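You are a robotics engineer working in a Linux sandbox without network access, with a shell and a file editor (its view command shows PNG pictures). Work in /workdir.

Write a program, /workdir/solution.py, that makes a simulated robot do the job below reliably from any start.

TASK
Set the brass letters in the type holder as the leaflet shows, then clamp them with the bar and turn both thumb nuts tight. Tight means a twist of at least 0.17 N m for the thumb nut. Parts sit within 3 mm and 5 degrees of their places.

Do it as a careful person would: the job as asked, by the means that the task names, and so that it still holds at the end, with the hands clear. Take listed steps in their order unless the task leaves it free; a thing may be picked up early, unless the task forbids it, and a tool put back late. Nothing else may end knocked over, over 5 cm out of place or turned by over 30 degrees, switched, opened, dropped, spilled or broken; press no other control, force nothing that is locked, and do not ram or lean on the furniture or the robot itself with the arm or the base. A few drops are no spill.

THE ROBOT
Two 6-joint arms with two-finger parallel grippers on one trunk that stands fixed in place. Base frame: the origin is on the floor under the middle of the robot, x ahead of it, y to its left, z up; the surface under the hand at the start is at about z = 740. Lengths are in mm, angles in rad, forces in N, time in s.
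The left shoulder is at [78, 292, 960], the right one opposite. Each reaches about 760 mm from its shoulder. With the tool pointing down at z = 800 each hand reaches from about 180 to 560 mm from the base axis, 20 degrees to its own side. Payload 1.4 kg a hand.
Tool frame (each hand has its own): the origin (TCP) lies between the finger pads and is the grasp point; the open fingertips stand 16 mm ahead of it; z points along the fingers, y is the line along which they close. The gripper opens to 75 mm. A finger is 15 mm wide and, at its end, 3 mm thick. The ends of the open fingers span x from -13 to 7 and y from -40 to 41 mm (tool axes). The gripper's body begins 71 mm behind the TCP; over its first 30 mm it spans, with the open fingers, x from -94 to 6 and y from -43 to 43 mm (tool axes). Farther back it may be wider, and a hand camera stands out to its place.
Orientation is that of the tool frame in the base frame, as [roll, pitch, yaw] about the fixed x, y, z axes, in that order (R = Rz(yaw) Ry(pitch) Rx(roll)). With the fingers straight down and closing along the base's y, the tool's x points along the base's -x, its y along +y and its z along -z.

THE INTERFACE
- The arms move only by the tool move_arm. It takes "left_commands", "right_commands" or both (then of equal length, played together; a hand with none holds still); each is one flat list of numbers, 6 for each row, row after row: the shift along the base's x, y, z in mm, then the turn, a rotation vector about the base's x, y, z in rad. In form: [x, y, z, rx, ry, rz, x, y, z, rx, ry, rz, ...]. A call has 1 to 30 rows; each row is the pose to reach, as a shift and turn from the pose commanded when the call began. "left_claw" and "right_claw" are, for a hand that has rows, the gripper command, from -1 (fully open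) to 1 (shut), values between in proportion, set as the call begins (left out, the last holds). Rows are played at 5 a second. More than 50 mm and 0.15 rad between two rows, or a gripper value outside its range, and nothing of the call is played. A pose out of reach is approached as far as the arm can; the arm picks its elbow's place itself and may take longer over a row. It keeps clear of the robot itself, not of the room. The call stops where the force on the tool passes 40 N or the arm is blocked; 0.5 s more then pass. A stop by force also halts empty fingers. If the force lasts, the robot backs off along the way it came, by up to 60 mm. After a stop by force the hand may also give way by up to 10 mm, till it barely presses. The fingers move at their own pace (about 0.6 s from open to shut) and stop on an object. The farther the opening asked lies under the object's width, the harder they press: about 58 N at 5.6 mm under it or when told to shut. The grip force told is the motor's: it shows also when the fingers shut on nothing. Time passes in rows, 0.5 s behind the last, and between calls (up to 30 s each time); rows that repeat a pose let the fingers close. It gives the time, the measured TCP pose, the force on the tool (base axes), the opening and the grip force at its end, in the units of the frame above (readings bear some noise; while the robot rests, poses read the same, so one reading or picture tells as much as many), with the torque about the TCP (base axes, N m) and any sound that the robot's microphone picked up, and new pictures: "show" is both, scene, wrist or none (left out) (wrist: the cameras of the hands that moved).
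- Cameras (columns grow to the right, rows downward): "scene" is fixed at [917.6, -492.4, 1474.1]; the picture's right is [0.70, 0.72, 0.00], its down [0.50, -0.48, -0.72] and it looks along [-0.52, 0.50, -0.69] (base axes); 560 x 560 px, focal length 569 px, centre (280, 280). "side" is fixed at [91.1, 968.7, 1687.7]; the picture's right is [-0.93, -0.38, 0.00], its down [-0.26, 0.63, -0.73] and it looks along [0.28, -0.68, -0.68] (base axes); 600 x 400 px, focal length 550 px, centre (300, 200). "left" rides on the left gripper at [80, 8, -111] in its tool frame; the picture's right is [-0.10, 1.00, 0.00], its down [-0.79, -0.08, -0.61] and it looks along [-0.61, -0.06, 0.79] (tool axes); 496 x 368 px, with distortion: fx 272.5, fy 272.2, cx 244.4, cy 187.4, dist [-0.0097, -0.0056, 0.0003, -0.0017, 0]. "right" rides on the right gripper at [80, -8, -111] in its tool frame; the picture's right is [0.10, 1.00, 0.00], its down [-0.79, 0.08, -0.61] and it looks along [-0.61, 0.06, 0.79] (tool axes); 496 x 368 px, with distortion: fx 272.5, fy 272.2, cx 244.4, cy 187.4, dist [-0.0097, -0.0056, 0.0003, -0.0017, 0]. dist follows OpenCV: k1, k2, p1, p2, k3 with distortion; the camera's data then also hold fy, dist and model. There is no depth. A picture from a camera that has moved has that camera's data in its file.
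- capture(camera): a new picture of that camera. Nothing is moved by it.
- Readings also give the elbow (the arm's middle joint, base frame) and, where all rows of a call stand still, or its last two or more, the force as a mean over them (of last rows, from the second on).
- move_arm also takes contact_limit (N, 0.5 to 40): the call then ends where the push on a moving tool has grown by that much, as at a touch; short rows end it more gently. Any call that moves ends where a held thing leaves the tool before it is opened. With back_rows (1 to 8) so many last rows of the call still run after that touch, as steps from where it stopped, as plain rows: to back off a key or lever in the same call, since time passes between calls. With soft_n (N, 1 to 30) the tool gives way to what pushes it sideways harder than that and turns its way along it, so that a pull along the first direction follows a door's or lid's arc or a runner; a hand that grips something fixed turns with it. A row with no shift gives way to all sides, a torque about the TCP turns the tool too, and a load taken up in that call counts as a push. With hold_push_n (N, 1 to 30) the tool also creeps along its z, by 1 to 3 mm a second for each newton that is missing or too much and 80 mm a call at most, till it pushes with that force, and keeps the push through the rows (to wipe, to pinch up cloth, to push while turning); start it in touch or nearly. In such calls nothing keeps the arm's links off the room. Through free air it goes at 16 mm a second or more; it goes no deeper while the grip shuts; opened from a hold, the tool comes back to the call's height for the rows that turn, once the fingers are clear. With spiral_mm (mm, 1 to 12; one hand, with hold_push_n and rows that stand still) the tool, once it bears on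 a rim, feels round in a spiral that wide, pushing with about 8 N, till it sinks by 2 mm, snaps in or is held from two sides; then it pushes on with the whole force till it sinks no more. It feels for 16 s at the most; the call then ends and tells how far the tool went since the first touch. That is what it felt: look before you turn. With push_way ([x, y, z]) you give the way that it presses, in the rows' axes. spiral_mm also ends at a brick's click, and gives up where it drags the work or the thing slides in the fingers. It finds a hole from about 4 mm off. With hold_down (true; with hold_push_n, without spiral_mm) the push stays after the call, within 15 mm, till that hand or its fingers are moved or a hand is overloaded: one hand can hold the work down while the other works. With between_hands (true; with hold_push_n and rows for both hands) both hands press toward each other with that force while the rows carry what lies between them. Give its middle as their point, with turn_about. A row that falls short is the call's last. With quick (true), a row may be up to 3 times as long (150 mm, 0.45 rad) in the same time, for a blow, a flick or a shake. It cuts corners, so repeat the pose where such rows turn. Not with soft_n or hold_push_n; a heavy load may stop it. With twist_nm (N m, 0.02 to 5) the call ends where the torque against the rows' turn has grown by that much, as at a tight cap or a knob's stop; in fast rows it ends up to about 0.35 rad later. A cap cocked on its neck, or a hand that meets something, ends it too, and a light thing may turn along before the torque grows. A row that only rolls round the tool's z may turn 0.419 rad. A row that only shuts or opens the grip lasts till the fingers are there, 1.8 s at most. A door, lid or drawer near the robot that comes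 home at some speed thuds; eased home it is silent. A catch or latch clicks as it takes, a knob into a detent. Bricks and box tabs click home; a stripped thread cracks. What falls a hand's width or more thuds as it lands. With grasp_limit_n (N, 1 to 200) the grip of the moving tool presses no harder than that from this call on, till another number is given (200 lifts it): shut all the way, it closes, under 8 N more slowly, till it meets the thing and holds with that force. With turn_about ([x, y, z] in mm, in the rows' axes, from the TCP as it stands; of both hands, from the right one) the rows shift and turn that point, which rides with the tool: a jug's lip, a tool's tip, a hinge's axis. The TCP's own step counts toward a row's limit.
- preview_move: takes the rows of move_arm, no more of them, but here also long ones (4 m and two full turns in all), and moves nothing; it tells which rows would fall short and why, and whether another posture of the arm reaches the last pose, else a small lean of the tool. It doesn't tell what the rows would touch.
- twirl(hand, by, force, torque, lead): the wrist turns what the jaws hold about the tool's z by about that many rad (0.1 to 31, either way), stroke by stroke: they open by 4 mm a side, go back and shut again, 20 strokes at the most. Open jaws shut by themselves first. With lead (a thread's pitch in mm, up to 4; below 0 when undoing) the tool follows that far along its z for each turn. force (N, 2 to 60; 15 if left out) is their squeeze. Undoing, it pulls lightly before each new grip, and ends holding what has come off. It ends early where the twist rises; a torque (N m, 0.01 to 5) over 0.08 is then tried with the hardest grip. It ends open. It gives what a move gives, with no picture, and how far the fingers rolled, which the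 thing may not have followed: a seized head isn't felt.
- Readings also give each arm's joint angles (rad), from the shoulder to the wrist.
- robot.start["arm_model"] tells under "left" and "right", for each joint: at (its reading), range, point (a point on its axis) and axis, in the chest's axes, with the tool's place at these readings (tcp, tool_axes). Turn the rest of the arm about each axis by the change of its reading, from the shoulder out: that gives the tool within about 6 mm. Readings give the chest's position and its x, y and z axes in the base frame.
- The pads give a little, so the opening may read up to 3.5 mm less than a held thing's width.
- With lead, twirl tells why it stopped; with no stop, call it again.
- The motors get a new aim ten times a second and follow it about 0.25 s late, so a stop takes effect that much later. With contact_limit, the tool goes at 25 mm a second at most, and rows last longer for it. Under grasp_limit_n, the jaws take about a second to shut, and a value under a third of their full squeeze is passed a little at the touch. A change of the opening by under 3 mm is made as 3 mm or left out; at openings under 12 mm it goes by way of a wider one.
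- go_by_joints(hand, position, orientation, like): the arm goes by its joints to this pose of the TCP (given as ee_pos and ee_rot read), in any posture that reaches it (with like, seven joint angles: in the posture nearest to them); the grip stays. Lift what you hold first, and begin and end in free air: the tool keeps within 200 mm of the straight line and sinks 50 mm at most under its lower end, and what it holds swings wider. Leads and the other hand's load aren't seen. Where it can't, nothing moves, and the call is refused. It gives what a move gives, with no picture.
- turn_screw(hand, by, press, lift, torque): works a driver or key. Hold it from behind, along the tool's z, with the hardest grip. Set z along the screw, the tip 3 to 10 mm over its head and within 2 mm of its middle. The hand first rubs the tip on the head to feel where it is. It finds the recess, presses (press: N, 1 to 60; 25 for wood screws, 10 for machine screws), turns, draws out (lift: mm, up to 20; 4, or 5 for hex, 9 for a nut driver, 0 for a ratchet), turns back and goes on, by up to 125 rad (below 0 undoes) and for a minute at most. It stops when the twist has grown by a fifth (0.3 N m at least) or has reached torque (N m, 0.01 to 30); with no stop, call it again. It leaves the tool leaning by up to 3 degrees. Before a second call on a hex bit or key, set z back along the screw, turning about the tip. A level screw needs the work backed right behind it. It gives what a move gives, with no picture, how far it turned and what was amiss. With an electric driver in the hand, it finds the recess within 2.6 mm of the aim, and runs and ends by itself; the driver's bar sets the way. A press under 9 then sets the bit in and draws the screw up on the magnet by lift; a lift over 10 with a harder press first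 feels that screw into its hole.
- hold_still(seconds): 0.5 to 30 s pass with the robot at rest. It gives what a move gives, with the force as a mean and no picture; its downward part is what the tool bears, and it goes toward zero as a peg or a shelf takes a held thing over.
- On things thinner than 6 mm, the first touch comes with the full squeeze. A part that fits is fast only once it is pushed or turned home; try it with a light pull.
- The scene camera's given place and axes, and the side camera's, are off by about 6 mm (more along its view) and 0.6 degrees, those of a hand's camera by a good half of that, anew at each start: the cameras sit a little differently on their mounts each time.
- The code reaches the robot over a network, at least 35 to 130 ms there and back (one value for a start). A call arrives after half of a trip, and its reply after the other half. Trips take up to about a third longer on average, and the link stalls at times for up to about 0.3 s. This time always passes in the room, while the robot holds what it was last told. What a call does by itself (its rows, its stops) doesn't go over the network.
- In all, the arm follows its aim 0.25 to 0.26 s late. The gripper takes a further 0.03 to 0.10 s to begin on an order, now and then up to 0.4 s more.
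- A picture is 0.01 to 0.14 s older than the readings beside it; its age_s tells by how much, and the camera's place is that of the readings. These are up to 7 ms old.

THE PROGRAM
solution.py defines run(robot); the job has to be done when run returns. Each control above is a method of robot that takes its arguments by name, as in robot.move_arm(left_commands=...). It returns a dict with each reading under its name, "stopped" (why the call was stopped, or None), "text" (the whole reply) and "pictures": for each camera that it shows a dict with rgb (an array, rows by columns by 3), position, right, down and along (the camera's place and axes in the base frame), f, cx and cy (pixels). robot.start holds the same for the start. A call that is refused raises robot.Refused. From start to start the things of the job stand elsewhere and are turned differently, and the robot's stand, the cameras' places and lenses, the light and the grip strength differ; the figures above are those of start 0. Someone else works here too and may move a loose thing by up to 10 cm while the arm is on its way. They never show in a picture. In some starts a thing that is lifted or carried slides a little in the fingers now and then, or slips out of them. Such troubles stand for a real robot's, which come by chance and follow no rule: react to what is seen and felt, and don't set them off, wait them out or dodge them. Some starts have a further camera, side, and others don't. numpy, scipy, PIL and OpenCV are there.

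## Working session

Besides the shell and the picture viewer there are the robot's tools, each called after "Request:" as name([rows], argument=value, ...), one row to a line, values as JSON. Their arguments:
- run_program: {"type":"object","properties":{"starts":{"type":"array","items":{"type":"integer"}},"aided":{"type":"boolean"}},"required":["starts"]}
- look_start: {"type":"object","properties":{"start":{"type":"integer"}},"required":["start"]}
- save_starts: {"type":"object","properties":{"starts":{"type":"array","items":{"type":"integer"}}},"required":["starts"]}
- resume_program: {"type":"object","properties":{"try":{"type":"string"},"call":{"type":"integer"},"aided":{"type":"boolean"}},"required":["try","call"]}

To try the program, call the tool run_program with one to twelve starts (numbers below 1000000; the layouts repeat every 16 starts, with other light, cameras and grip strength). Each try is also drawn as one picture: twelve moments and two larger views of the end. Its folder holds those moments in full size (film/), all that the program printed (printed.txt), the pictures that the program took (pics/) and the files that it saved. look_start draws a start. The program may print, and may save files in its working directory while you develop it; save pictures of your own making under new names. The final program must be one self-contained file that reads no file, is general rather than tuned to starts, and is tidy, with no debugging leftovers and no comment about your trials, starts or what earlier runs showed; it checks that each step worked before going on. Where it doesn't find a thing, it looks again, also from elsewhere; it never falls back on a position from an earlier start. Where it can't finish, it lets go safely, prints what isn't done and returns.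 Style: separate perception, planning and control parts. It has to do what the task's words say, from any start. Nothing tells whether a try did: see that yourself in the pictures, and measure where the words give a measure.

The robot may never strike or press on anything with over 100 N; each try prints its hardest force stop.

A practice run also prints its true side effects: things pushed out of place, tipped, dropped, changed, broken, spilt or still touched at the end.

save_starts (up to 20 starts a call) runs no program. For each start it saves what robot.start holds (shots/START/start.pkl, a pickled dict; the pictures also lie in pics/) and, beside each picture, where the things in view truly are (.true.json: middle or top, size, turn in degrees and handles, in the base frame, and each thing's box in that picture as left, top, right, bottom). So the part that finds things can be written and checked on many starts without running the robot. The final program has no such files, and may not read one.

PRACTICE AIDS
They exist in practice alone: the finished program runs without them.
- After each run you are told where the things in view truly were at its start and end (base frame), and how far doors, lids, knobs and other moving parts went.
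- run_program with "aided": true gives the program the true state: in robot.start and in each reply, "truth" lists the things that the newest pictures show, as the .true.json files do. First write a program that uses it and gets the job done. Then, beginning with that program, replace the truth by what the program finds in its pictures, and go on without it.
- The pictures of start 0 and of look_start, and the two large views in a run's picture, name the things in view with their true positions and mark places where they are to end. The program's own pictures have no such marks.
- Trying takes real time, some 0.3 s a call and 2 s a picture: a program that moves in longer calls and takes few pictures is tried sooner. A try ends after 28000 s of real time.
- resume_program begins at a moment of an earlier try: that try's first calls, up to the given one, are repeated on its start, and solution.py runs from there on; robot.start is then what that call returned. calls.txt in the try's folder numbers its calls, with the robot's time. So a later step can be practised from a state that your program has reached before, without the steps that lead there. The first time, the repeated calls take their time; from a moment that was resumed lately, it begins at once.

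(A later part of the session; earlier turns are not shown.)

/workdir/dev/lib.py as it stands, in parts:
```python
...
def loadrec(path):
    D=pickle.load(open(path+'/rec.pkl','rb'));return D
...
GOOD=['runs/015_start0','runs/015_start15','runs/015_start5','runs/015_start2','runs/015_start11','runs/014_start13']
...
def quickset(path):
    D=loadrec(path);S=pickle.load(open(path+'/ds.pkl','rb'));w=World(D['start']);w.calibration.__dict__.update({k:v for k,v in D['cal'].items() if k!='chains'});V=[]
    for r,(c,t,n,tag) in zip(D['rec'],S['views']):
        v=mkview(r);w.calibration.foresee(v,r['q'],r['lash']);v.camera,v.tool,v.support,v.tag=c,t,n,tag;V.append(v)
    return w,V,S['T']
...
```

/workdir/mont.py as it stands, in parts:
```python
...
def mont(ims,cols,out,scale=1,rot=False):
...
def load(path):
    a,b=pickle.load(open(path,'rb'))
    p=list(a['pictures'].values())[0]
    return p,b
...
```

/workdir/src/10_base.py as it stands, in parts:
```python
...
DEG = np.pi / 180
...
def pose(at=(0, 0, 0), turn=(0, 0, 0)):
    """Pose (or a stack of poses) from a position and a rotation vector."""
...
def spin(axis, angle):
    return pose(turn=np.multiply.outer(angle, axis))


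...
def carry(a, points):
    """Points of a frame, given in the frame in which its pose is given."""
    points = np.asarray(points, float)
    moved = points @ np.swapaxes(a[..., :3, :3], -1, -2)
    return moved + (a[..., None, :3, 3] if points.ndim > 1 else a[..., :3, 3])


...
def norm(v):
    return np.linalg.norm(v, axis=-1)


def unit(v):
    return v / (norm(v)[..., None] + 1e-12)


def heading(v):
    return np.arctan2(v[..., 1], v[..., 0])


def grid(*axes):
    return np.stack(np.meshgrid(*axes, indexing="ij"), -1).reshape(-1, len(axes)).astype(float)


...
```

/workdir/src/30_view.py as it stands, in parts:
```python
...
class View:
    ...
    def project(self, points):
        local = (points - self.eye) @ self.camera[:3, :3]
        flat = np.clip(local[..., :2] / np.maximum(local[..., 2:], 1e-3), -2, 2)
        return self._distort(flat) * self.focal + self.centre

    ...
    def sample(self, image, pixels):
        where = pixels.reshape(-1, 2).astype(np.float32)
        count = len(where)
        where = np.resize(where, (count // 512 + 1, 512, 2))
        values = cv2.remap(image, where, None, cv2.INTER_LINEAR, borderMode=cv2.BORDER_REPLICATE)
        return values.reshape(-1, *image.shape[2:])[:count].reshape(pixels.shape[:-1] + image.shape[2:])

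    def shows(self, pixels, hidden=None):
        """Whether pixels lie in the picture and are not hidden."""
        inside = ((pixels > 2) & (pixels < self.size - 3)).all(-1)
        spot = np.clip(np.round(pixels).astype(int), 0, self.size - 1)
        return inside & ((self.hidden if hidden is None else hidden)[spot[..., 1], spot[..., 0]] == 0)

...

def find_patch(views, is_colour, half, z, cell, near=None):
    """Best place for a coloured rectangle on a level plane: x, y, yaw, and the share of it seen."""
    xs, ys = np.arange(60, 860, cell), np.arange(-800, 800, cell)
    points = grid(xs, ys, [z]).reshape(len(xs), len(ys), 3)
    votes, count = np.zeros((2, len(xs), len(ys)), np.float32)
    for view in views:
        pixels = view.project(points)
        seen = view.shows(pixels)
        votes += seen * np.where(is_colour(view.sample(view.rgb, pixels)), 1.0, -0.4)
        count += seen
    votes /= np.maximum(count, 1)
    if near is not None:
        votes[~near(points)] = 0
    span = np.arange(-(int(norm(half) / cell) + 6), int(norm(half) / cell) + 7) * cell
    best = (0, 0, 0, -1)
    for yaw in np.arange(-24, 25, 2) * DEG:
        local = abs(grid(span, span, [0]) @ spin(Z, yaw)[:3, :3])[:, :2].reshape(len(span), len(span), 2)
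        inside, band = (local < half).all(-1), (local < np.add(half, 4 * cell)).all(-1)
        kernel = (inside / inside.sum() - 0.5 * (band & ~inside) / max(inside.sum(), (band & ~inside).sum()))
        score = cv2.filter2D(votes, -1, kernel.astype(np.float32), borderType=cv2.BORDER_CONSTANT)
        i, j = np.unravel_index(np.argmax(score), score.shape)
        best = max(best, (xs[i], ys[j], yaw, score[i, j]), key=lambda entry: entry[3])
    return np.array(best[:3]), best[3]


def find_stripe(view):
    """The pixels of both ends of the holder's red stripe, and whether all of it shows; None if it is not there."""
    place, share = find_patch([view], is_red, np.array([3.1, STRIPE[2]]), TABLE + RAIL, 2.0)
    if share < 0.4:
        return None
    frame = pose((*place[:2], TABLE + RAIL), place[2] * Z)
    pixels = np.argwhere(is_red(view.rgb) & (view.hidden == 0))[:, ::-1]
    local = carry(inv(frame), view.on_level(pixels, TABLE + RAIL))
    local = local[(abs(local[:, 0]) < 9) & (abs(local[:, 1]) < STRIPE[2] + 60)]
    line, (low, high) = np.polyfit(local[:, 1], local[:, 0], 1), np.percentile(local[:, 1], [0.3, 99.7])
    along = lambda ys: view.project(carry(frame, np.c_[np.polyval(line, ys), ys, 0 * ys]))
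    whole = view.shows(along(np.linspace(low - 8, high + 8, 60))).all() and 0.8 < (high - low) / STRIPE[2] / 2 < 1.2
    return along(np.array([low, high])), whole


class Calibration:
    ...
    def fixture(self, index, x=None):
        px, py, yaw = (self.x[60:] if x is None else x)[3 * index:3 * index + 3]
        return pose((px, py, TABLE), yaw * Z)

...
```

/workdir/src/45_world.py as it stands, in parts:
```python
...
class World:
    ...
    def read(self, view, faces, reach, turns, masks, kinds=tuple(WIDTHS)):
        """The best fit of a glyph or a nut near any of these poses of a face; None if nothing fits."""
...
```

```bash
cd /workdir && cat src/70_hand.py src/80_skills.py e2.py dev/lib.py dev/rec.py build.sh
```

```text
# ======================================================================================
# Control: one arm with soft, sticking joints
# ======================================================================================


class Interrupted(Exception):
    """A step did not go as meant; the job looks at things anew."""


class Hand:
    """Moves one arm along joint paths, making up for its friction, and takes its pictures."""

    STIFFNESS = np.array([80.0, 80, 80, 10, 10, 10])  # N m / rad
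    SAG = np.array([0, -0.17, -0.18, 0, 0, 0]) * DEG
    SWAY = np.array([1, 1, -1, 1, 1, 1])

    def __init__(self, robot, side, chain, calibration):
        self.robot, self.side, self.chain, self.calibration = robot, side, chain, calibration
        self.read(robot.start)
        self.aim = chain.tool(self.q)  # the pose last commanded, as far as it is known
        self.aim_known = False
        self.stickiness = np.ones(6)
        self.lash = np.zeros(6)
        self.weight = 0.0

    def read(self, reply):
        get = lambda name: np.array(reply[f"{self.side}_{name}"], float)
        self.q = self.chain.joints(pose(get("ee_pos"), Rotation.from_euler("xyz", get("ee_rot")).as_rotvec()))
        self.opening = float(get("opening"))
        self.reply = reply

    @property
    def tool(self):
        return self.calibration.tool(self.side, self.q, self.lash)

    def joints(self, tool):
        return self.calibration.joints(self.side, tool)

    def friction(self, q):
        """How far each joint trails its command before it moves."""
        usual = np.broadcast_to([0.42, 0.25, 0.85, 0.78, 0.9, 0.7], np.shape(q)).copy()
        usual[..., 1] += 0.112 * abs(self.chain.mechanics(q)[2][..., 1])
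        return usual * DEG * self.stickiness

    def lean(self, q, force=(0, 0, 0), torque=(0, 0, 0)):
        """How far the command must lie from q to bear the load and exert this force and torque."""
        wrench = np.r_[(np.asarray(force, float) + self.weight * Z) / 1000, torque]
        return self.SAG + wrench @ self.chain.mechanics(q)[1] / self.STIFFNESS

    def _rows(self, tools):
        return [float(value) for value in gap(tools, self.aim).ravel()]

    def reaches(self, path):
        """Whether the robot would follow this joint path without meeting itself."""
        some = np.linspace(0, len(path) - 1, min(len(path), 30)).round().astype(int)
        try:
            reply = self.robot.preview_move(**{f"{self.side}_commands": self._rows(self.chain.tool(path[some]))})
        except self.robot.Refused:
            return False
        return "every row is in reach" in reply["text"]

    def play(self, commands, opening=None, **options):
        """Command these joint angles, one a row."""
        commands = np.clip(commands, self.chain.limits[:, 0] + 0.003, self.chain.limits[:, 1] - 0.003)
        tools, last = [], self.aim
        for tool in self.chain.tool(commands):
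            step = gap(tool, last)
            count = int(max(norm(step[:3]) / 48, norm(step[3:]) / 0.145)) + 1
            tools += [nudge(last, step * (k + 1) / count) for k in range(count)]
            last = tool
        if opening is not None:
            options[f"{self.side}_claw"] = float(np.clip(1 - 2 * opening / OPEN, -1, 1))
        for part in np.array_split(np.array(tools), (len(tools) + 29) // 30):
            self.read(self.robot.move_arm(**{f"{self.side}_commands": self._rows(part)}, **options))
            self.aim = part[-1]
            trouble = self.reply["stopped"] or next((text for text in ("out of reach", "short") if text in self.reply["text"]), None)
            if trouble:
                self.aim, self.aim_known = self.chain.tool(self.q + self.SAG), False
                raise Interrupted(f"the {self.side} arm stopped: {trouble}")

    def glide(self, path, opening=None, force=(0, 0, 0), free=True):
        """Follow a joint path, a point a row, leading each joint by its friction."""
        path = np.asarray(path)
        steps = np.diff(np.vstack([self.q, path]), axis=0)
        ahead = steps + np.vstack([steps[1:], 0 * steps[:1]])
        way = np.clip(ahead / (0.12 * DEG), -1, 1)
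        commands = path + self.lean(path[-1], force)
        led = commands + 0.85 * way * self.friction(path)
        self.play([*led, led[-1], led[-1], commands[-1]], opening)
        self.lash = np.where(abs(way[-1]) == 1, way[-1], self.lash)
        if free and self.aim_known and len(path) > 2:
            steady = (abs(way[-3:].sum(0)) == 3) & (abs(steps[-3:].sum(0)) > 1.5 * DEG)
            behind = (path[-1] - self.q) * way[-1] / self.friction(self.q)
            self.stickiness = np.clip(self.stickiness + 0.15 * steady * np.clip(behind, -0.5, 0.5), 0.65, 1.5)

    def shaken(self, q, rows, high=1.55, low=0.7, joints=1.0):
        """Commands that rock the joints about q, ever less, so that friction lets them find it."""
        swing = np.linspace(high, low, rows) * (-1.0) ** (np.arange(rows) // 2)
        return [*(q + swing[:, None] * self.SWAY * joints * self.friction(q)), q]

    def settle(self, q, rows=12, free=True):
        """Come to rest at q, from nearby."""
        self.play(self.shaken(q + self.lean(q), rows))
        self.lash = np.zeros(6)
        if free:
            error = gap(self.chain.tool(self.q), self.chain.tool(q))
            self.aim = nudge(self.aim, error * (0.25 if self.aim_known else 1.0))

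    def find_aim(self):
        """Learn, in free air, which pose the arm is commanded to."""
        while not self.aim_known:
            q = self.q
            self.settle(q, 20)
            self.aim_known = abs(self.q - q).max() < 0.6 * DEG

    def line(self, goal, step=12.0, start=None):
        """Joint path of a straight move to a true tool pose."""
        start = self.tool if start is None else start
        whole = gap(goal, start)
        count = int(max(norm(whole[:3]) / step, norm(whole[3:]) * 250 / step)) + 1
        return self.joints(nudge(start, np.outer(np.arange(1, count + 1) / count, whole)))

    def grip(self, opening, force=200.0, rows=4):
        """Open or shut the fingers while the arm holds still."""
        self.read(self.robot.move_arm(**{f"{self.side}_commands": [0.0] * 6 * rows, "grasp_limit_n": force,
                                         f"{self.side}_claw": float(np.clip(1 - 2 * opening / OPEN, -1, 1))}))

    def picture(self):
        picture = self.robot.capture(camera=self.side)["pictures"][self.side]
        self.q = self.chain.joints(camera_pose(picture) @ inv(self.calibration.mounts[self.side]))
        return picture


# ======================================================================================
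# Control: going about and looking
# ======================================================================================


class Worker:
    """The two hands and the steps they can do."""

    def __init__(self, robot):
        self.robot = robot
        self.world = World(robot.start)
        self.calibration = self.world.calibration
        self.hands = {side: Hand(robot, side, self.world.chains[side], self.calibration) for side in SIDES}
        self.out = set(SIDES)  # hands that are not parked

    def balls(self, hand):
        return hand_points(hand.opening)

    def travel(self, hand, goals, opening=None, without=()):
        """Go to the first of these joint goals that has a clear route. Tells whether one had."""
        for side in self.out - {hand.side}:
            self.park(self.hands[side])
        self.out.add(hand.side)
        return self._move(hand, goals, opening, without)

    def _move(self, hand, goals, opening=None, without=()):
        space, balls = self.world.space(without), self.balls(hand)
        for goal in goals[:12]:
            routes = plan_route(self.calibration, hand.side, space, balls, hand.q, goal)
            for path, _ in zip(routes, range(4)):
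                if hand.reaches(path):
                    hand.glide(path, opening)
                    return True
        return False

    def park(self, hand):
        outward = np.sign(hand.chain.base[1])
        if not self._move(hand, [hand.chain.joints(pointing_down((290, 420 * outward, 960), 0.4 * outward))]):
            raise Interrupted(f"the {hand.side} arm finds no way to its rest")
        self.out.discard(hand.side)

    def look(self, hand):
        view = View(hand.picture(), hand.side, hand.opening)
        view.support = self.calibration.locate(view, hand.q, hand.lash)
        return view

    def look_at(self, hand, target, distance, sight=-Z, yaw=None):
        """Go where the camera sees a point and take a picture; None if this hand cannot."""
        goals = plan_vantage(self.calibration, hand.side, self.world.space(), self.balls(hand), hand.q,
                             np.asarray(target, float), distance, unit(np.asarray(sight, float)), yaw)
        return self.look(hand) if self.travel(hand, goals) else None

    def find_holder(self, hand):
        """Find the holder by its red stripe, and calibrate this hand on it."""
        calibration, outward = self.calibration, np.sign(hand.chain.base[1])
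        places = [np.array([x, y, TABLE]) for y in (-50, 150, -250) for x in (440, 540, 340)]
        place = self.world.holder[:3, 3] if calibration.known[0] else places.pop(0)
        middle = (STRIPE[0] + STRIPE[1]) / 2
        for attempt in range(14):
            sight = unit(np.array([0.45, -(0.25, 0.1, 0.4)[attempt % 3] * outward, -1]))
            goals = plan_vantage(calibration, hand.side, self.world.space(), self.balls(hand), hand.q,
                                 place - (10 + 15 * (attempt % 2)) * X, 370, sight, 0.0)
            stripe = None
            if self.travel(hand, goals):
                hand.find_aim()
                view = View(hand.picture(), hand.side, hand.opening)
                calibration.foresee(view, hand.q, hand.lash)
                stripe = find_stripe(view)
            if stripe is None:
                place = places[attempt % len(places)]
                continue
            ends = view.on_level(stripe[0], TABLE + RAIL)
            yaw = heading(ends[1] - ends[0]) - np.pi / 2
            place = carry(pose(ends.mean(0), yaw * Z), (-middle, 0, -RAIL))
            if stripe[1]:
                if not any(calibration.records.values()):
                    calibration.add_fixture(0, [*place[:2], yaw])
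                hint = np.array([[middle, -STRIPE[2], RAIL], [middle, STRIPE[2], RAIL]]), stripe[0]
                if calibration.locate(view, hand.q, hand.lash, hint=hint) > 150:
                    break
        else:
            raise Interrupted("the type holder was not found")
        views = [view]
        for y, distance, sight, yaw in ((0, 300, (0.5, -0.3, -1), 0), (20, 270, (0.2, -0.6, -1), -45),
                                        (0, 220, (0.1, -0.5, -1), -90), (70, 240, (0.5, -0.1, -1), -60),
                                        (60, 220, (0.6, -0.2, -1), 25), (90, 260, (0.3, 0, -1), -10)):
            views.append(self.look_at(hand, carry(self.world.holder, (0, y * outward, RAIL)), distance,
                                      np.multiply(sight, (1, outward, 1)), yaw * outward * DEG))
        return [view for view in views if view]

    def scan_tray(self, hand, turn=0.0):
        """Pictures that cover the tray on this hand's side and the table round it."""
        calibration, outward = self.calibration, np.sign(hand.chain.base[1])
        index, views = 1 + SIDES.index(hand.side), []
        aside = lambda points: carry(inv(self.world.holder), points)[..., 1] * outward > HOLDER_HALF[1]
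        for x, y, yaw in ((-30, 290, 0), (-100, 290, 20), (40, 290, -20), (-30, 400, 0), (-30, 220, 0)):
            if calibration.known[index]:
                break
            views.append(self.look_at(hand, carry(self.world.holder, (x, y * outward, 0)), 400, yaw=yaw * outward * DEG))
            found, share = find_patch([view for view in views if view], is_blue, np.array(FELT_HALF), FELT, 4.0, aside)
            if share > 0.6:
                calibration.add_fixture(index, found)
                views[-1] = self.look(hand)
        if not calibration.known[index]:
            raise Interrupted(f"the {hand.side} tray was not found")
        for x, y in ((-150, -90), (-150, 90), (-20, 100), (120, 90), (120, -90), (-20, -90)):
            target = carry(calibration.fixture(index), (x, y * outward, 20))
            views.append(self.look_at(hand, target, 270, yaw=turn))
        return [view for view in views if view]

    def learn_fingers(self, hand, views):
        """The fingers stay dark while the background changes: fit the camera to their outline."""
        blend = copy(views[0])
        blend.rgb = np.percentile([view.rgb for view in views], 75, axis=0).astype(np.float32)
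        return self.calibration.fit_fingers(blend)




def blobs(w,V):
    xs,ys=np.arange(150,720,3.),np.arange(-700,560,3.)
    best=[]
    P=grid(xs,ys,[755]).reshape(len(xs),len(ys),3)
    vote,cnt=np.zeros((2,len(xs),len(ys)),np.float32)
    for v in V:
        if not getattr(v,'support',0):continue
        px=v.project(P);hid=v.hidden|v.paint([corners(s) for s in leaflet_solids(w.world.holder)][:0])
        seen=v.shows(px,hid)&(norm(P-v.eye)<420)
        b=cv2.morphologyEx((v.brass>0.9).astype(np.uint8),cv2.MORPH_OPEN,np.ones((3,3),np.uint8)).astype(np.float32)
        vote+=seen*v.sample(b,px);cnt+=seen
    m=vote/np.maximum(cnt,1.5);L=carry(inv(w.world.holder),P)
    m[(L[...,0]>150)]=0
    m=cv2.GaussianBlur(m,(0,0),2.0);out=[]
    for _ in range(24):
        i,j=np.unravel_index(m.argmax(),m.shape)
        if m[i,j]<0.33:break
        out.append((P[i,j],m[i,j]));m[norm(P-P[i,j])<28]=0
    return out


def run(robot):
    w=Worker(robot);t0=time.time();cal=w.calibration
    rng=np.random.default_rng(0)
    try:
        VV=[]
        for side in SIDES[::-1]:
            h=w.hands[side];TAG[0]='holder';V=w.find_holder(h);print(side,'fingers',w.learn_fingers(h,V))
            TAG[0]='tray';V+=w.scan_tray(h);print([getattr(v,'support',-1) for v in V],h.stickiness,h.reply['clock'],time.time()-t0);VV+=V
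        B=blobs(w,VV);print(len(B))
        for p,s in sorted(B,key=lambda b:-b[0][1]):
            h=w.hands['left' if p[1]>w.world.holder[1,3] else 'right'];TAG[0]='blob %d %d'%tuple(p[:2]);print(p,s)
            w.look_at(h,p+[0,0,12],140)
            a=rng.uniform(0,6.3)
            for b in (0,3.14) if p[1]>0 else (0,):w.look_at(h,p,175,(np.cos(a+b),np.sin(a+b),-1.2))
        TAG[0]='bar';h=w.hands['right']
        for dx in(-100,0,100):w.look_at(h,carry(cal.fixture(2),(dx,-75,24)),190,yaw=rng.uniform(-1,1))
        TAG[0]='stud'
        for y in(-115,-60):
            for yaw in (0,1.5): w.look_at(h,carry(cal.fixture(0),(0,y,20)),150,(0.8*np.cos(yaw),0.8*np.sin(yaw),-1),yaw=yaw)
    finally:
        h=w.hands['right'];print(h.reply['clock'],time.time()-t0,[x.stickiness for x in w.hands.values()]);cal.chains=None;dump(w)
import glob,pickle,sys,time
import numpy as np
np.set_printoptions(precision=2,suppress=True,linewidth=190)
for f in sorted(glob.glob('/workdir/src/[1-8]*.py')): exec(compile(open(f).read(),f,'exec'))
sys.path.insert(0,'/workdir')
from mont import mont
def reading(r,side): return pose(r[side+'_ee_pos'],Rotation.from_euler('xyz',r[side+'_ee_rot']).as_rotvec())
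def canvas(v,S=2): return cv2.resize(np.clip(v.rgb[:,:,::-1],0,255).astype(np.uint8),None,fx=S,fy=S,interpolation=cv2.INTER_CUBIC)
def dots(im,px,S=2,col=(0,255,0)):
    for p in np.round((px+.5)*S-.5).astype(int):
        if 0<=p[0]<im.shape[1] and 0<=p[1]<im.shape[0]: im[p[1],p[0]]=col
    return im
def edgeof(im,mask,S=2,col=(255,0,255)):
    m=cv2.resize(mask.astype(np.uint8),None,fx=S,fy=S,interpolation=cv2.INTER_NEAREST);im[cv2.dilate(m,None)!=m]=col;return im
def loadrec(path):
    D=pickle.load(open(path+'/rec.pkl','rb'));return D
def mkview(r):
    return View(dict(r['pic'],rgb=cv2.imdecode(r['png'],1)),r['side'],r['opening'])
from truth import truth
GOOD=['runs/015_start0','runs/015_start15','runs/015_start5','runs/015_start2','runs/015_start11','runs/014_start13']
def dataset(path):
    """views with their located cameras, truth (my frame), world"""
    D=loadrec(path);w=World(D['start']);w.calibration.__dict__.update({k:v for k,v in D['cal'].items() if k!='chains'});cal=w.calibration
    V=[]
    # relocate with the final calibration
    saved=cal.records;x=cal.x.copy();cov=cal.cov.copy();cal.solve=lambda:None
    for r in D['rec']:
        cal.records={s:[0]*20 for s in SIDES}
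        v=mkview(r);v.support=cal.locate(v,r['q'],r['lash']);v.tag=r['tag'];v.raw=cv2.imdecode(r['png'],1);V.append(v)
    T=truth(int(path.split('start')[1])%16);H=[t for t in T if 'holder' in t['name']][0]
    M=w.holder@pose((-H['centre'][0],-H['centre'][1],-740));out=[]
    for t in T:
        if 'letter' in t['name']:
            out.append(dict(letter=t['name'].split()[1].upper(),centre=carry(M,t['centre']),tilt=t['tilt'],yaw=(t['yaw']+90)*DEG+heading(M[:3,0]),foot=t['foot_top_z'][0]))
    return w,V,out
def quickset(path):
    D=loadrec(path);S=pickle.load(open(path+'/ds.pkl','rb'));w=World(D['start']);w.calibration.__dict__.update({k:v for k,v in D['cal'].items() if k!='chains'});V=[]
    for r,(c,t,n,tag) in zip(D['rec'],S['views']):
        v=mkview(r);w.calibration.foresee(v,r['q'],r['lash']);v.camera,v.tool,v.support,v.tag=c,t,n,tag;V.append(v)
    return w,V,S['T']
def crop(v,p,draws=(),S=3,R=40):
    im=canvas(v,S)
    for px,col in draws:dots(im,px,S,col)
    c=(v.project(p)+.5)*S-.5
    return np.ascontiguousarray(cv2.getRectSubPix(im,(2*R*S,2*R*S),tuple(map(float,np.round(c)+.5)))[::-1,::-1])
# ---- dev only
import pickle,time
np.set_printoptions(precision=2,suppress=True,linewidth=190)
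REC=[];TAG=['']
_pic=Hand.picture
def _picture(self):
    p=_pic(self);REC.append(dict(side=self.side,pic=p,q=self.q.copy(),lash=self.lash.copy(),opening=self.opening,tag=TAG[0],t=self.reply['clock']));return p
Hand.picture=_picture
_loc=Calibration.locate
def _locate(self,view,*a,**k):
    n=_loc(self,view,*a,**k);REC[-1].update(camera=view.camera,tool=view.tool,n=n,x=self.x.copy());return n
Calibration.locate=_locate
def dump(w):
    for r in REC:r['png']=cv2.imencode('.png',r['pic']['rgb'])[1];r['pic']={k:v for k,v in r['pic'].items() if k!='rgb'}
    st={k:v for k,v in w.robot.start.items()}
    pickle.dump(dict(start=st,rec=REC,cal=w.calibration.__dict__),open('rec.pkl','wb'))
#!/bin/bash
# build.sh [experiment.py]  -> solution.py
cd /workdir; cat src/[1-9]*.py $@ > solution.py; python -m py_compile solution.py
```

View /workdir/start0/pics/000_scene.png

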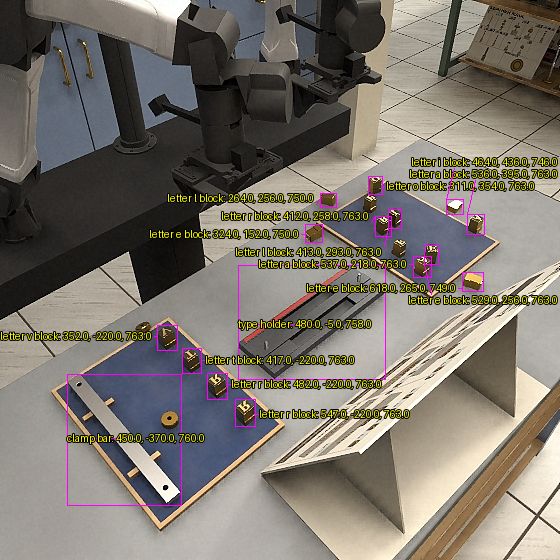

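```bash
cd /workdir && cat truth.py f6.py; ls shots shots/0 shots/0/pics runs; python - <<'E'
import json,glob
f=glob.glob('/workdir/shots/0/pics/*scene*.true.json')[0]
d=json.load(open(f))
print(json.dumps(d)[:3500])
E
```

```text
import json,glob,sys
def truth(i):
    d={}
    for f in glob.glob(f'shots/{i}/pics/*.true.json'):
        for t in json.load(open(f))['things']:
            d[(t['name'],tuple(t['centre']))]=t
    return [d[k] for k in sorted(d)]
if __name__=='__main__':
  for i in map(int,sys.argv[1:]):
    print('---',i)
    for t in truth(i):
        print(' ',t['name'],t['centre'],t['size'],t['yaw'],t['tilt'],{k:v for k,v in t.items() if k not in('name','centre','size','yaw','tilt','box')})
exec(open('dev/lib.py').read())
def report(w,T):
    out=[];used=set()
    for t in T:
        c=min(w.things,key=lambda th:norm(th.middle-t['centre']));e=norm(c.middle-t['centre']);used.add(c)
        tilt=np.arccos(c.pose[2,2])/DEG;dy=(heading(c.pose[:3,0])-t['yaw']+np.pi)%(2*np.pi)-np.pi
        if t['letter'] in 'OI':dy=(dy+np.pi/2)%np.pi-np.pi/2
        if c.kind!=t['letter'] or not c.read or e>6 or abs(tilt-t['tilt'])>4 or (t['tilt']==0 and abs(dy)>3*DEG):out.append(f"[{t['letter']}{t['tilt']}->{c.kind}{'' if c.read else '?'} e{e:.0f} t{tilt:.0f} y{dy/DEG:.0f}]")
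    print('  ',' '.join(out),'| extra',[(c.kind,*c.middle.round().astype(int).tolist()) for c in w.things if c not in used])
for path in sys.argv[1:] or GOOD:
    w,V,T=quickset(path);t0=time.time();print(path)
    H=w.calibration.fixture(2);w.things.append(Thing('bar',H@pose((0,-75,16),np.pi/2*Z),True))
    for i,v in enumerate(V):
        if i and V[i-1].tag=='tray' and v.tag not in('tray','holder'):report(w,T);print('  ',time.time()-t0)
        w.observe(v)
    report(w,T);print('  ',time.time()-t0)
runs:
002_start1
003_start0
004_start3
005_start3
006_start3
006_start4
006_start5
006_start6
007_start1
007_start10
007_start4
008_start12
008_start3
008_start5
009_start3
009_start5
010_start4
011_start4
012_start3
013_start0
013_start13
013_start15
014_start13
015_start0
015_start11
015_start15
015_start2
015_start5
015_start8

shots:
0
1
10
11
12
13
14
15
2
3
4
5
6
7
8
9

shots/0:
pics
start.pkl

shots/0/pics:
000_left.json
000_left.png
000_left.true.json
000_right.json
000_right.png
000_right.true.json
000_scene.json
000_scene.png
000_scene.true.json
000_side.json
000_side.png
000_side.true.json
{"time_s": 0.0, "things": [{"name": "type holder", "centre": [480.0, -5.0, 758.0], "size": [270.0, 86.0, 37.0], "yaw": -90.0, "tilt": 0, "foot_top_z": [740.0, 777.0], "box": [238, 265, 385, 379]}, {"name": "letter o block", "centre": [311.0, 354.0, 763.0], "size": [21.0, 22.0, 31.0], "yaw": 70.0, "tilt": 0, "foot_top_z": [748.0, 779.0], "box": [368, 176, 382, 194]}, {"name": "letter r block", "centre": [412.0, 258.0, 763.0], "size": [20.0, 22.0, 31.0], "yaw": -102.0, "tilt": 0, "foot_top_z": [748.0, 779.0], "box": [375, 216, 391, 236]}, {"name": "letter r block", "centre": [547.0, -220.0, 763.0], "size": [20.0, 22.0, 31.0], "yaw": -90.0, "tilt": 0, "foot_top_z": [748.0, 779.0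], "box": [235, 399, 255, 426]}, {"name": "letter a block", "centre": [536.0, 395.0, 763.0], "size": [21.0, 22.0, 31.0], "yaw": -89.0, "tilt": 0, "foot_top_z": [748.0, 779.0], "box": [467, 214, 484, 234]}, {"name": "letter v block", "centre": [352.0, -220.0, 763.0], "size": [22.0, 22.0, 31.0], "yaw": -90.0, "tilt": 0, "foot_top_z": [748.0, 779.0], "box": [157, 325, 177, 350]}, {"name": "letter e block", "centre": [618.0, 265.0, 749.0], "size": [18.0, 22.0, 31.0], "yaw": 98.0, "tilt": 90, "foot_top_z": [740.0, 758.0], "box": [462, 272, 483, 291]}, {"name": "letter l block", "centre": [413.0, 293.0, 763.0], "size": [17.0, 22.0, 31.0], "yaw": -91.0, "tilt": 0, "foot_top_z": [748.0, 779.0], "box": [388, 209, 401, 228]}, {"name": "letter a block", "centre": [537.0, 218.0, 763.0], "size": [21.0, 22.0, 31.0], "yaw": -90.0, "tilt": 0, "foot_top_z": [748.0, 779.0], "box": [413, 256, 431, 277]}, {"name": "letter t block", "centre": [417.0, -220.0, 763.0], "size": [19.0, 22.0, 31.0], "yaw": -90.0, "tilt": 0, "foot_top_z": [748.0, 779.0], "box": [182, 348, 201, 373]}, {"name": "letter e block", "centre": [324.0, 152.0, 750.0], "size": [18.0, 22.0, 31.0], "yaw": -7.0, "tilt": 96, "foot_top_z": [738.0, 763.0], "box": [305, 224, 322, 242]}, {"name": "letter l block", "centre": [264.0, 256.0, 750.0], "size": [17.0, 22.0, 31.0], "yaw": 110.0, "tilt": 96, "foot_top_z": [738.0, 763.0], "box": [320, 193, 336, 207]}, {"name": "letter i block", "centre": [464.0, 436.0, 746.0], "size": [13.0, 22.0, 31.0], "yaw": -51.0, "tilt": 90, "foot_top_z": [740.0, 753.0], "box": [446, 199, 463, 214]}, {"name": "letter e block", "centre": [529.0, 256.0, 763.0], "size": [18.0, 22.0, 31.0], "yaw": -138.0, "tilt": 0, "foot_top_z": [748.0, 779.0], "box": [424, 245, 438, 264]}, {"name": "letter r block", "centre":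 [482.0, -220.0, 763.0], "size": [20.0, 22.0, 31.0], "yaw": -90.0, "tilt": 0, "foot_top_z": [748.0, 779.0], "box": [207, 373, 227, 399]}, {"name": "clamp bar", "centre": [450.0, -370.0, 760.0], "size": [260.0, 21.0, 8.0], "yaw": 0.0, "tilt": 0, "foot_top_z": [756.0, 764.0], "box": [67, 374, 181, 505]}]}
```

```bash
cd /workdir && cat mont.py; cat > v4.py <<'E'
exec(open('dev/lib.py').read())
ims=[]
for path in GOOD[:3]:
    D=loadrec(path)
    R=[r for r in D['rec'] if r['tag'] in('bar','stud')]
    for r in [R[0],R[1],R[2],R[3]]: ims.append(cv2.imdecode(r['png'],1)[::-1,::-1,::-1])
im=np.vstack([np.hstack(ims[i:i+4]) for i in range(0,12,4)])
cv2.imwrite('pics/m.png',im)
E
OMP_NUM_THREADS=1 python v4.py
```

```text
import sys,cv2,numpy as np
def mont(ims,cols,out,scale=1,rot=False):
    ims=[cv2.imread(i) if isinstance(i,str) else i for i in ims]
    if rot: ims=[i[::-1,::-1] for i in ims]
    if scale!=1: ims=[cv2.resize(i,None,fx=scale,fy=scale,interpolation=cv2.INTER_CUBIC if scale>1 else cv2.INTER_AREA) for i in ims]
    h=max(i.shape[0] for i in ims);w=max(i.shape[1] for i in ims)
    rows=(len(ims)+cols-1)//cols
    o=np.zeros((rows*h,cols*w,3),np.uint8)
    for k,i in enumerate(ims):
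        if i.ndim==2:i=np.dstack([i]*3)
        o[k//cols*h:k//cols*h+i.shape[0],k%cols*w:k%cols*w+i.shape[1]]=i
    cv2.imwrite(out,o)
import pickle
def load(path):
    a,b=pickle.load(open(path,'rb'))
    p=list(a['pictures'].values())[0]
    return p,b
def bgr(path): return np.ascontiguousarray(load(path)[0]['rgb'][:,:,::-1])Traceback (most recent call last):
  File "/workdir/v4.py", line 6, in <module>
    for r in [R[0],R[1],R[2],R[3]]: ims.append(cv2.imdecode(r['png'],1)[::-1,::-1,::-1])
                             ~^^^
IndexError: list index out of range
```

View /workdir/pics/m.png

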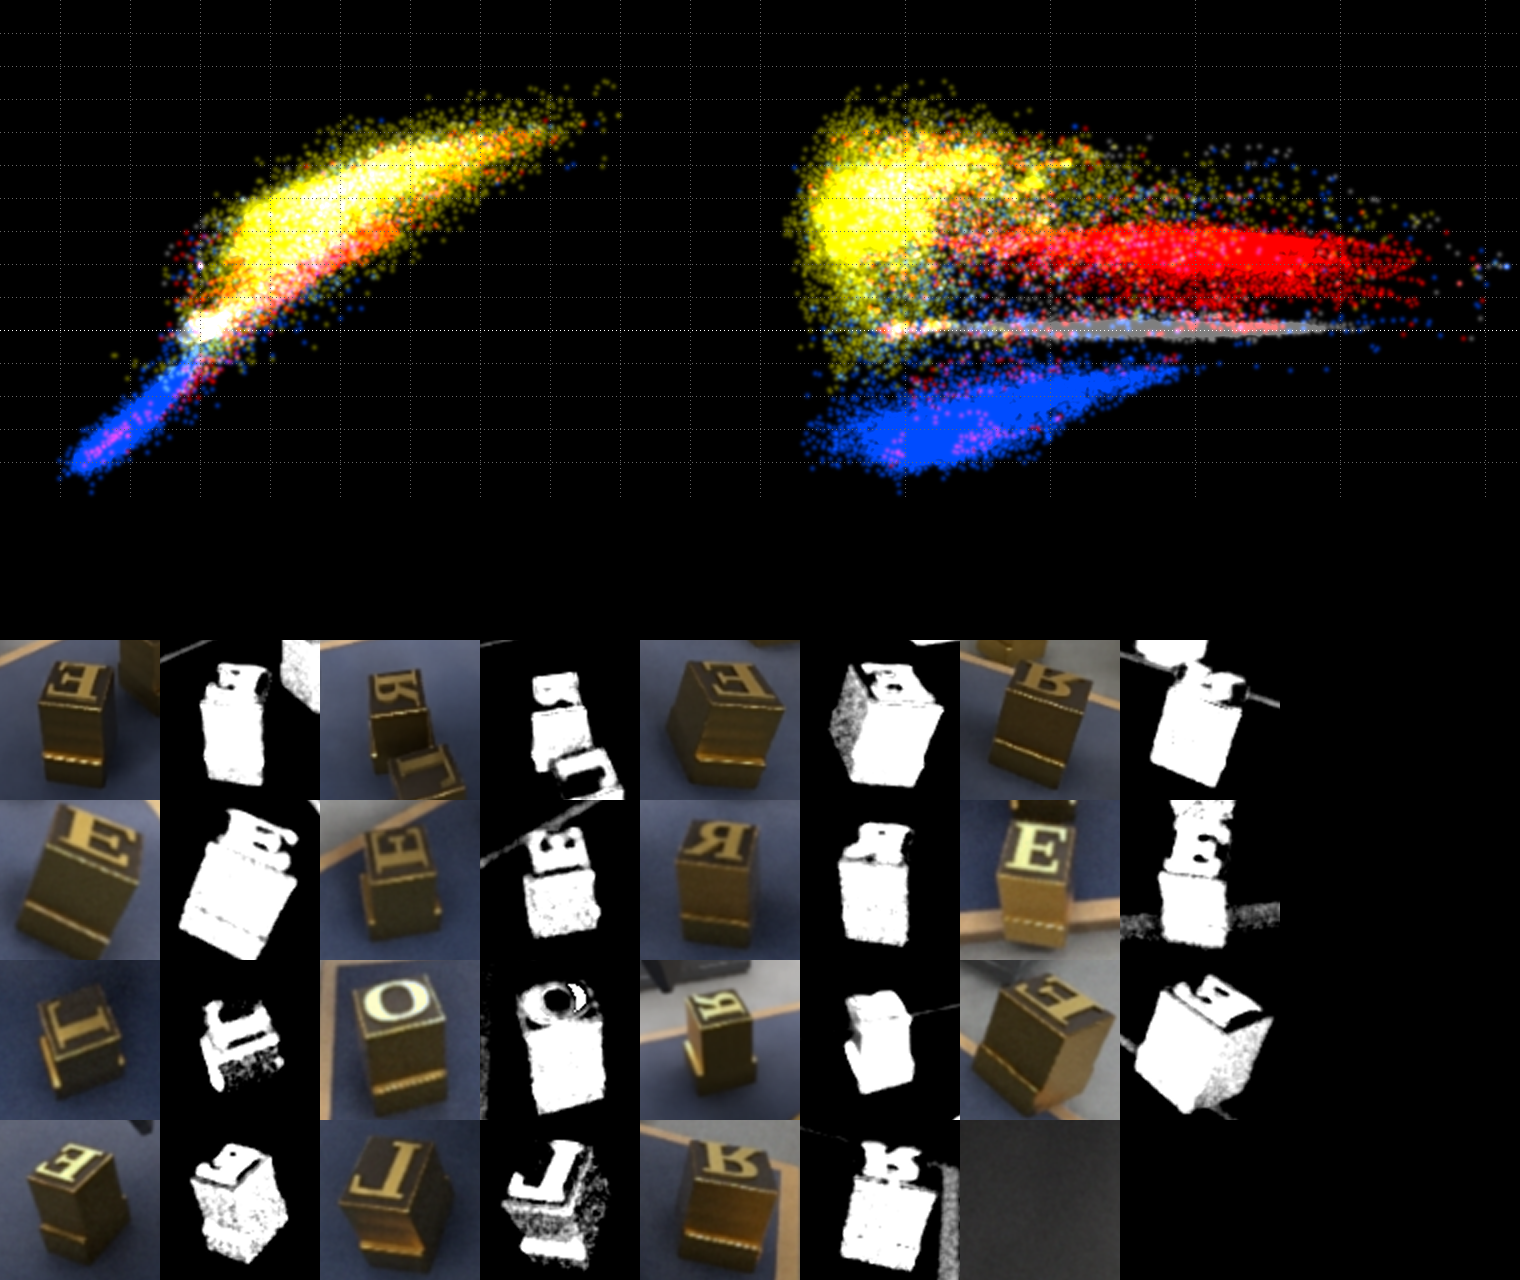

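```bash
cd /workdir && cat > v4.py <<'E'
exec(open('dev/lib.py').read())
ims=[]
for path in GOOD:
    D=loadrec(path)
    R=[r for r in D['rec'] if r['tag'] in('bar','stud')];print(path,[r['tag'] for r in R])
    for r in R[:1]+R[3:4]: ims.append(cv2.imdecode(r['png'],1)[::-1,::-1,::-1])
mont(ims[:9],3,'pics/m.png')
E
OMP_NUM_THREADS=1 python v4.py
```

```text
runs/015_start0 ['bar', 'bar', 'bar']
runs/015_start15 ['bar', 'bar', 'bar']
runs/015_start5 ['bar', 'bar', 'bar']
runs/015_start2 ['bar', 'bar', 'bar']
runs/015_start11 ['bar', 'bar', 'bar', 'stud', 'stud', 'stud', 'stud']
runs/014_start13 []
```

View /workdir/pics/m.png

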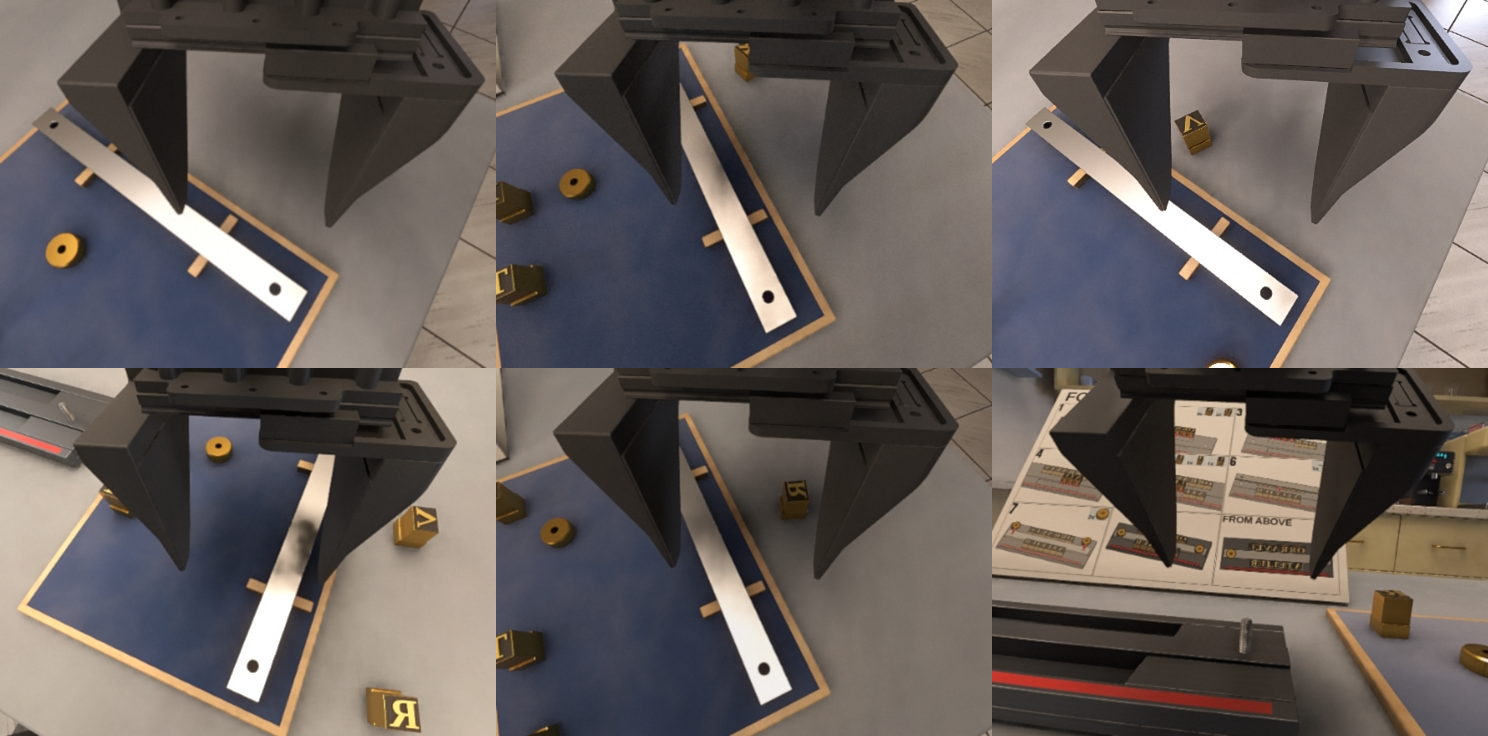

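```bash
cd /workdir && python - <<'E'
import re
p='src/30_view.py';s=open(p).read()
old=s[s.index('def find_patch'):s.index('def find_stripe')]
new='''def find_patch(views, is_colour, half, z, cell, near=None, yaws=range(-24, 25, 2)):
    """Best place for a coloured rectangle on a level plane: x, y, yaw, and the share of it seen."""
    xs, ys = np.arange(60, 860, cell), np.arange(-800, 800, cell)
    points = grid(xs, ys, [z]).reshape(len(xs), len(ys), 3)
    votes, count = np.zeros((2, len(xs), len(ys)), np.float32)
    for view in views:
        pixels = view.project(points)
        seen = view.shows(pixels)
        votes += seen * (1.4 * is_colour(view.sample(view.rgb, pixels)) - 0.4)
        count += seen
    votes /= np.maximum(count, 1)
    if near is not None:
        votes[~near(points)] = 0
    span = np.arange(-(int(norm(half) / cell) + 6), int(norm(half) / cell) + 7) * cell
    best = (0, 0, 0, -1)
    for yaw in np.multiply(yaws, DEG):
        local = abs(grid(span, span, [0]) @ spin(Z, yaw)[:3, :3])[:, :2].reshape(len(span), len(span), 2)
        inside, band = (local < half).all(-1), (local < np.add(half, 4 * cell)).all(-1)
        kernel = (inside / inside.sum() - 0.5 * (band & ~inside) / max(inside.sum(), (band & ~inside).sum()))
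        score = cv2.filter2D(votes, -1, kernel.astype(np.float32), borderType=cv2.BORDER_CONSTANT)
        i, j = np.unravel_index(np.argmax(score), score.shape)
        best = max(best, (xs[i], ys[j], yaw, score[i, j]), key=lambda entry: entry[3])
    return np.array(best[:3]), best[3]


'''
open(p,'w').write(s.replace(old,new))
E
cat > b1.py <<'E'
exec(open('dev/lib.py').read())
ims=[]
for path in GOOD[:5]:
    w,V,T=quickset(path)
    B=w.calibration.fixture(2)@pose((0,-75,24),np.pi/2*Z)
    for v in [v for v in V if v.tag=='bar']:
        xs=np.arange(-20,20,0.25);ys=np.arange(-140,140,0.25)
        P=grid(xs,ys,[0]).reshape(len(xs),len(ys),3)
        im=v.sample(v.rgb,v.project(carry(B,P.reshape(-1,3))).reshape(len(xs),len(ys),2))
        im=np.clip(im[...,::-1],0,255).astype(np.uint8).copy()
        for x in(-10.5,10.5):im[int((x+20)*4),::8]=(0,255,0)
        for y in(-130,-115,115,130):im[::8,int((y+140)*4)]=(0,255,0)
        for y in(-115,115):
            a=np.arange(0,6.28,.3);im[((3.6*np.cos(a)+20)*4).round().astype(int),((3.6*np.sin(a)+y+140)*4).round().astype(int)]=(0,0,255)
        ims.append(im)
mont(ims[:9],1,'pics/m.png')
E
OMP_NUM_THREADS=1 python b1.py
```

```text
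(no output)
```

View /workdir/pics/m.png

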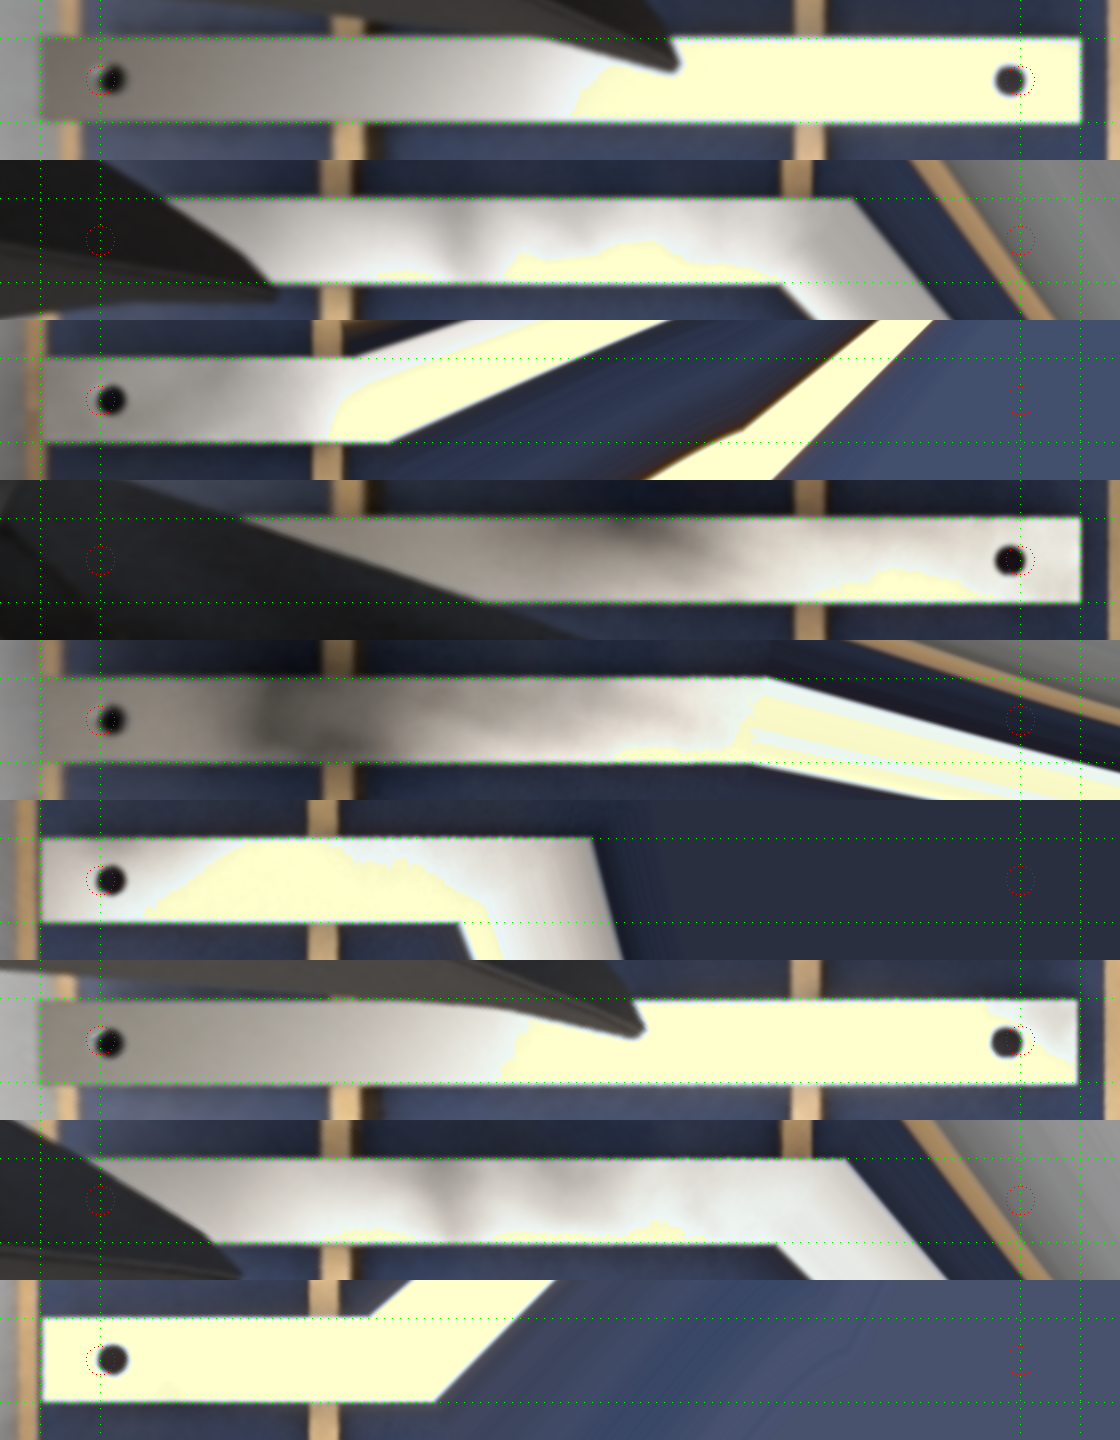

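```bash
cd /workdir && cat > b2.py <<'E'
exec(open('dev/lib.py').read())
ims=[]
w,V,T=quickset(GOOD[4])
for v in [v for v in V if v.tag=='stud']+[v for v in V if v.tag=='holder']:
  for s in (-1,1):
    c=carry(w.holder,(0,s*112.3,27))
    if not v.shows(v.project(c)) or norm(c-v.eye)>230:continue
    n=unit((v.eye-c)*(1,1,0));side=np.cross(Z,n)
    us=np.arange(-12,12,0.1);zs=np.arange(15,-17,-0.1)
    P=c+us[None,:,None]*side+zs[:,None,None]*Z
    im=np.clip(v.sample(v.rgb,v.project(P))[...,::-1]*1.5,0,255).astype(np.uint8).copy()
    for u in(-3,3):im[::6,int((u+12)*10)]=(0,255,0)
    for z in(-10,10):im[int((15-z)*10),::6]=(0,255,0)
    cv2.putText(im,'%d %d s%d n%d'%(heading(n)/DEG,np.arcsin(unit(v.eye-c)[2])/DEG,s,v.support),(2,15),0,.5,(0,255,255))
    ims.append(im)
mont(ims[:12],6,'pics/m.png')
E
OMP_NUM_THREADS=1 python b2.py
```

```text
(no output)
```

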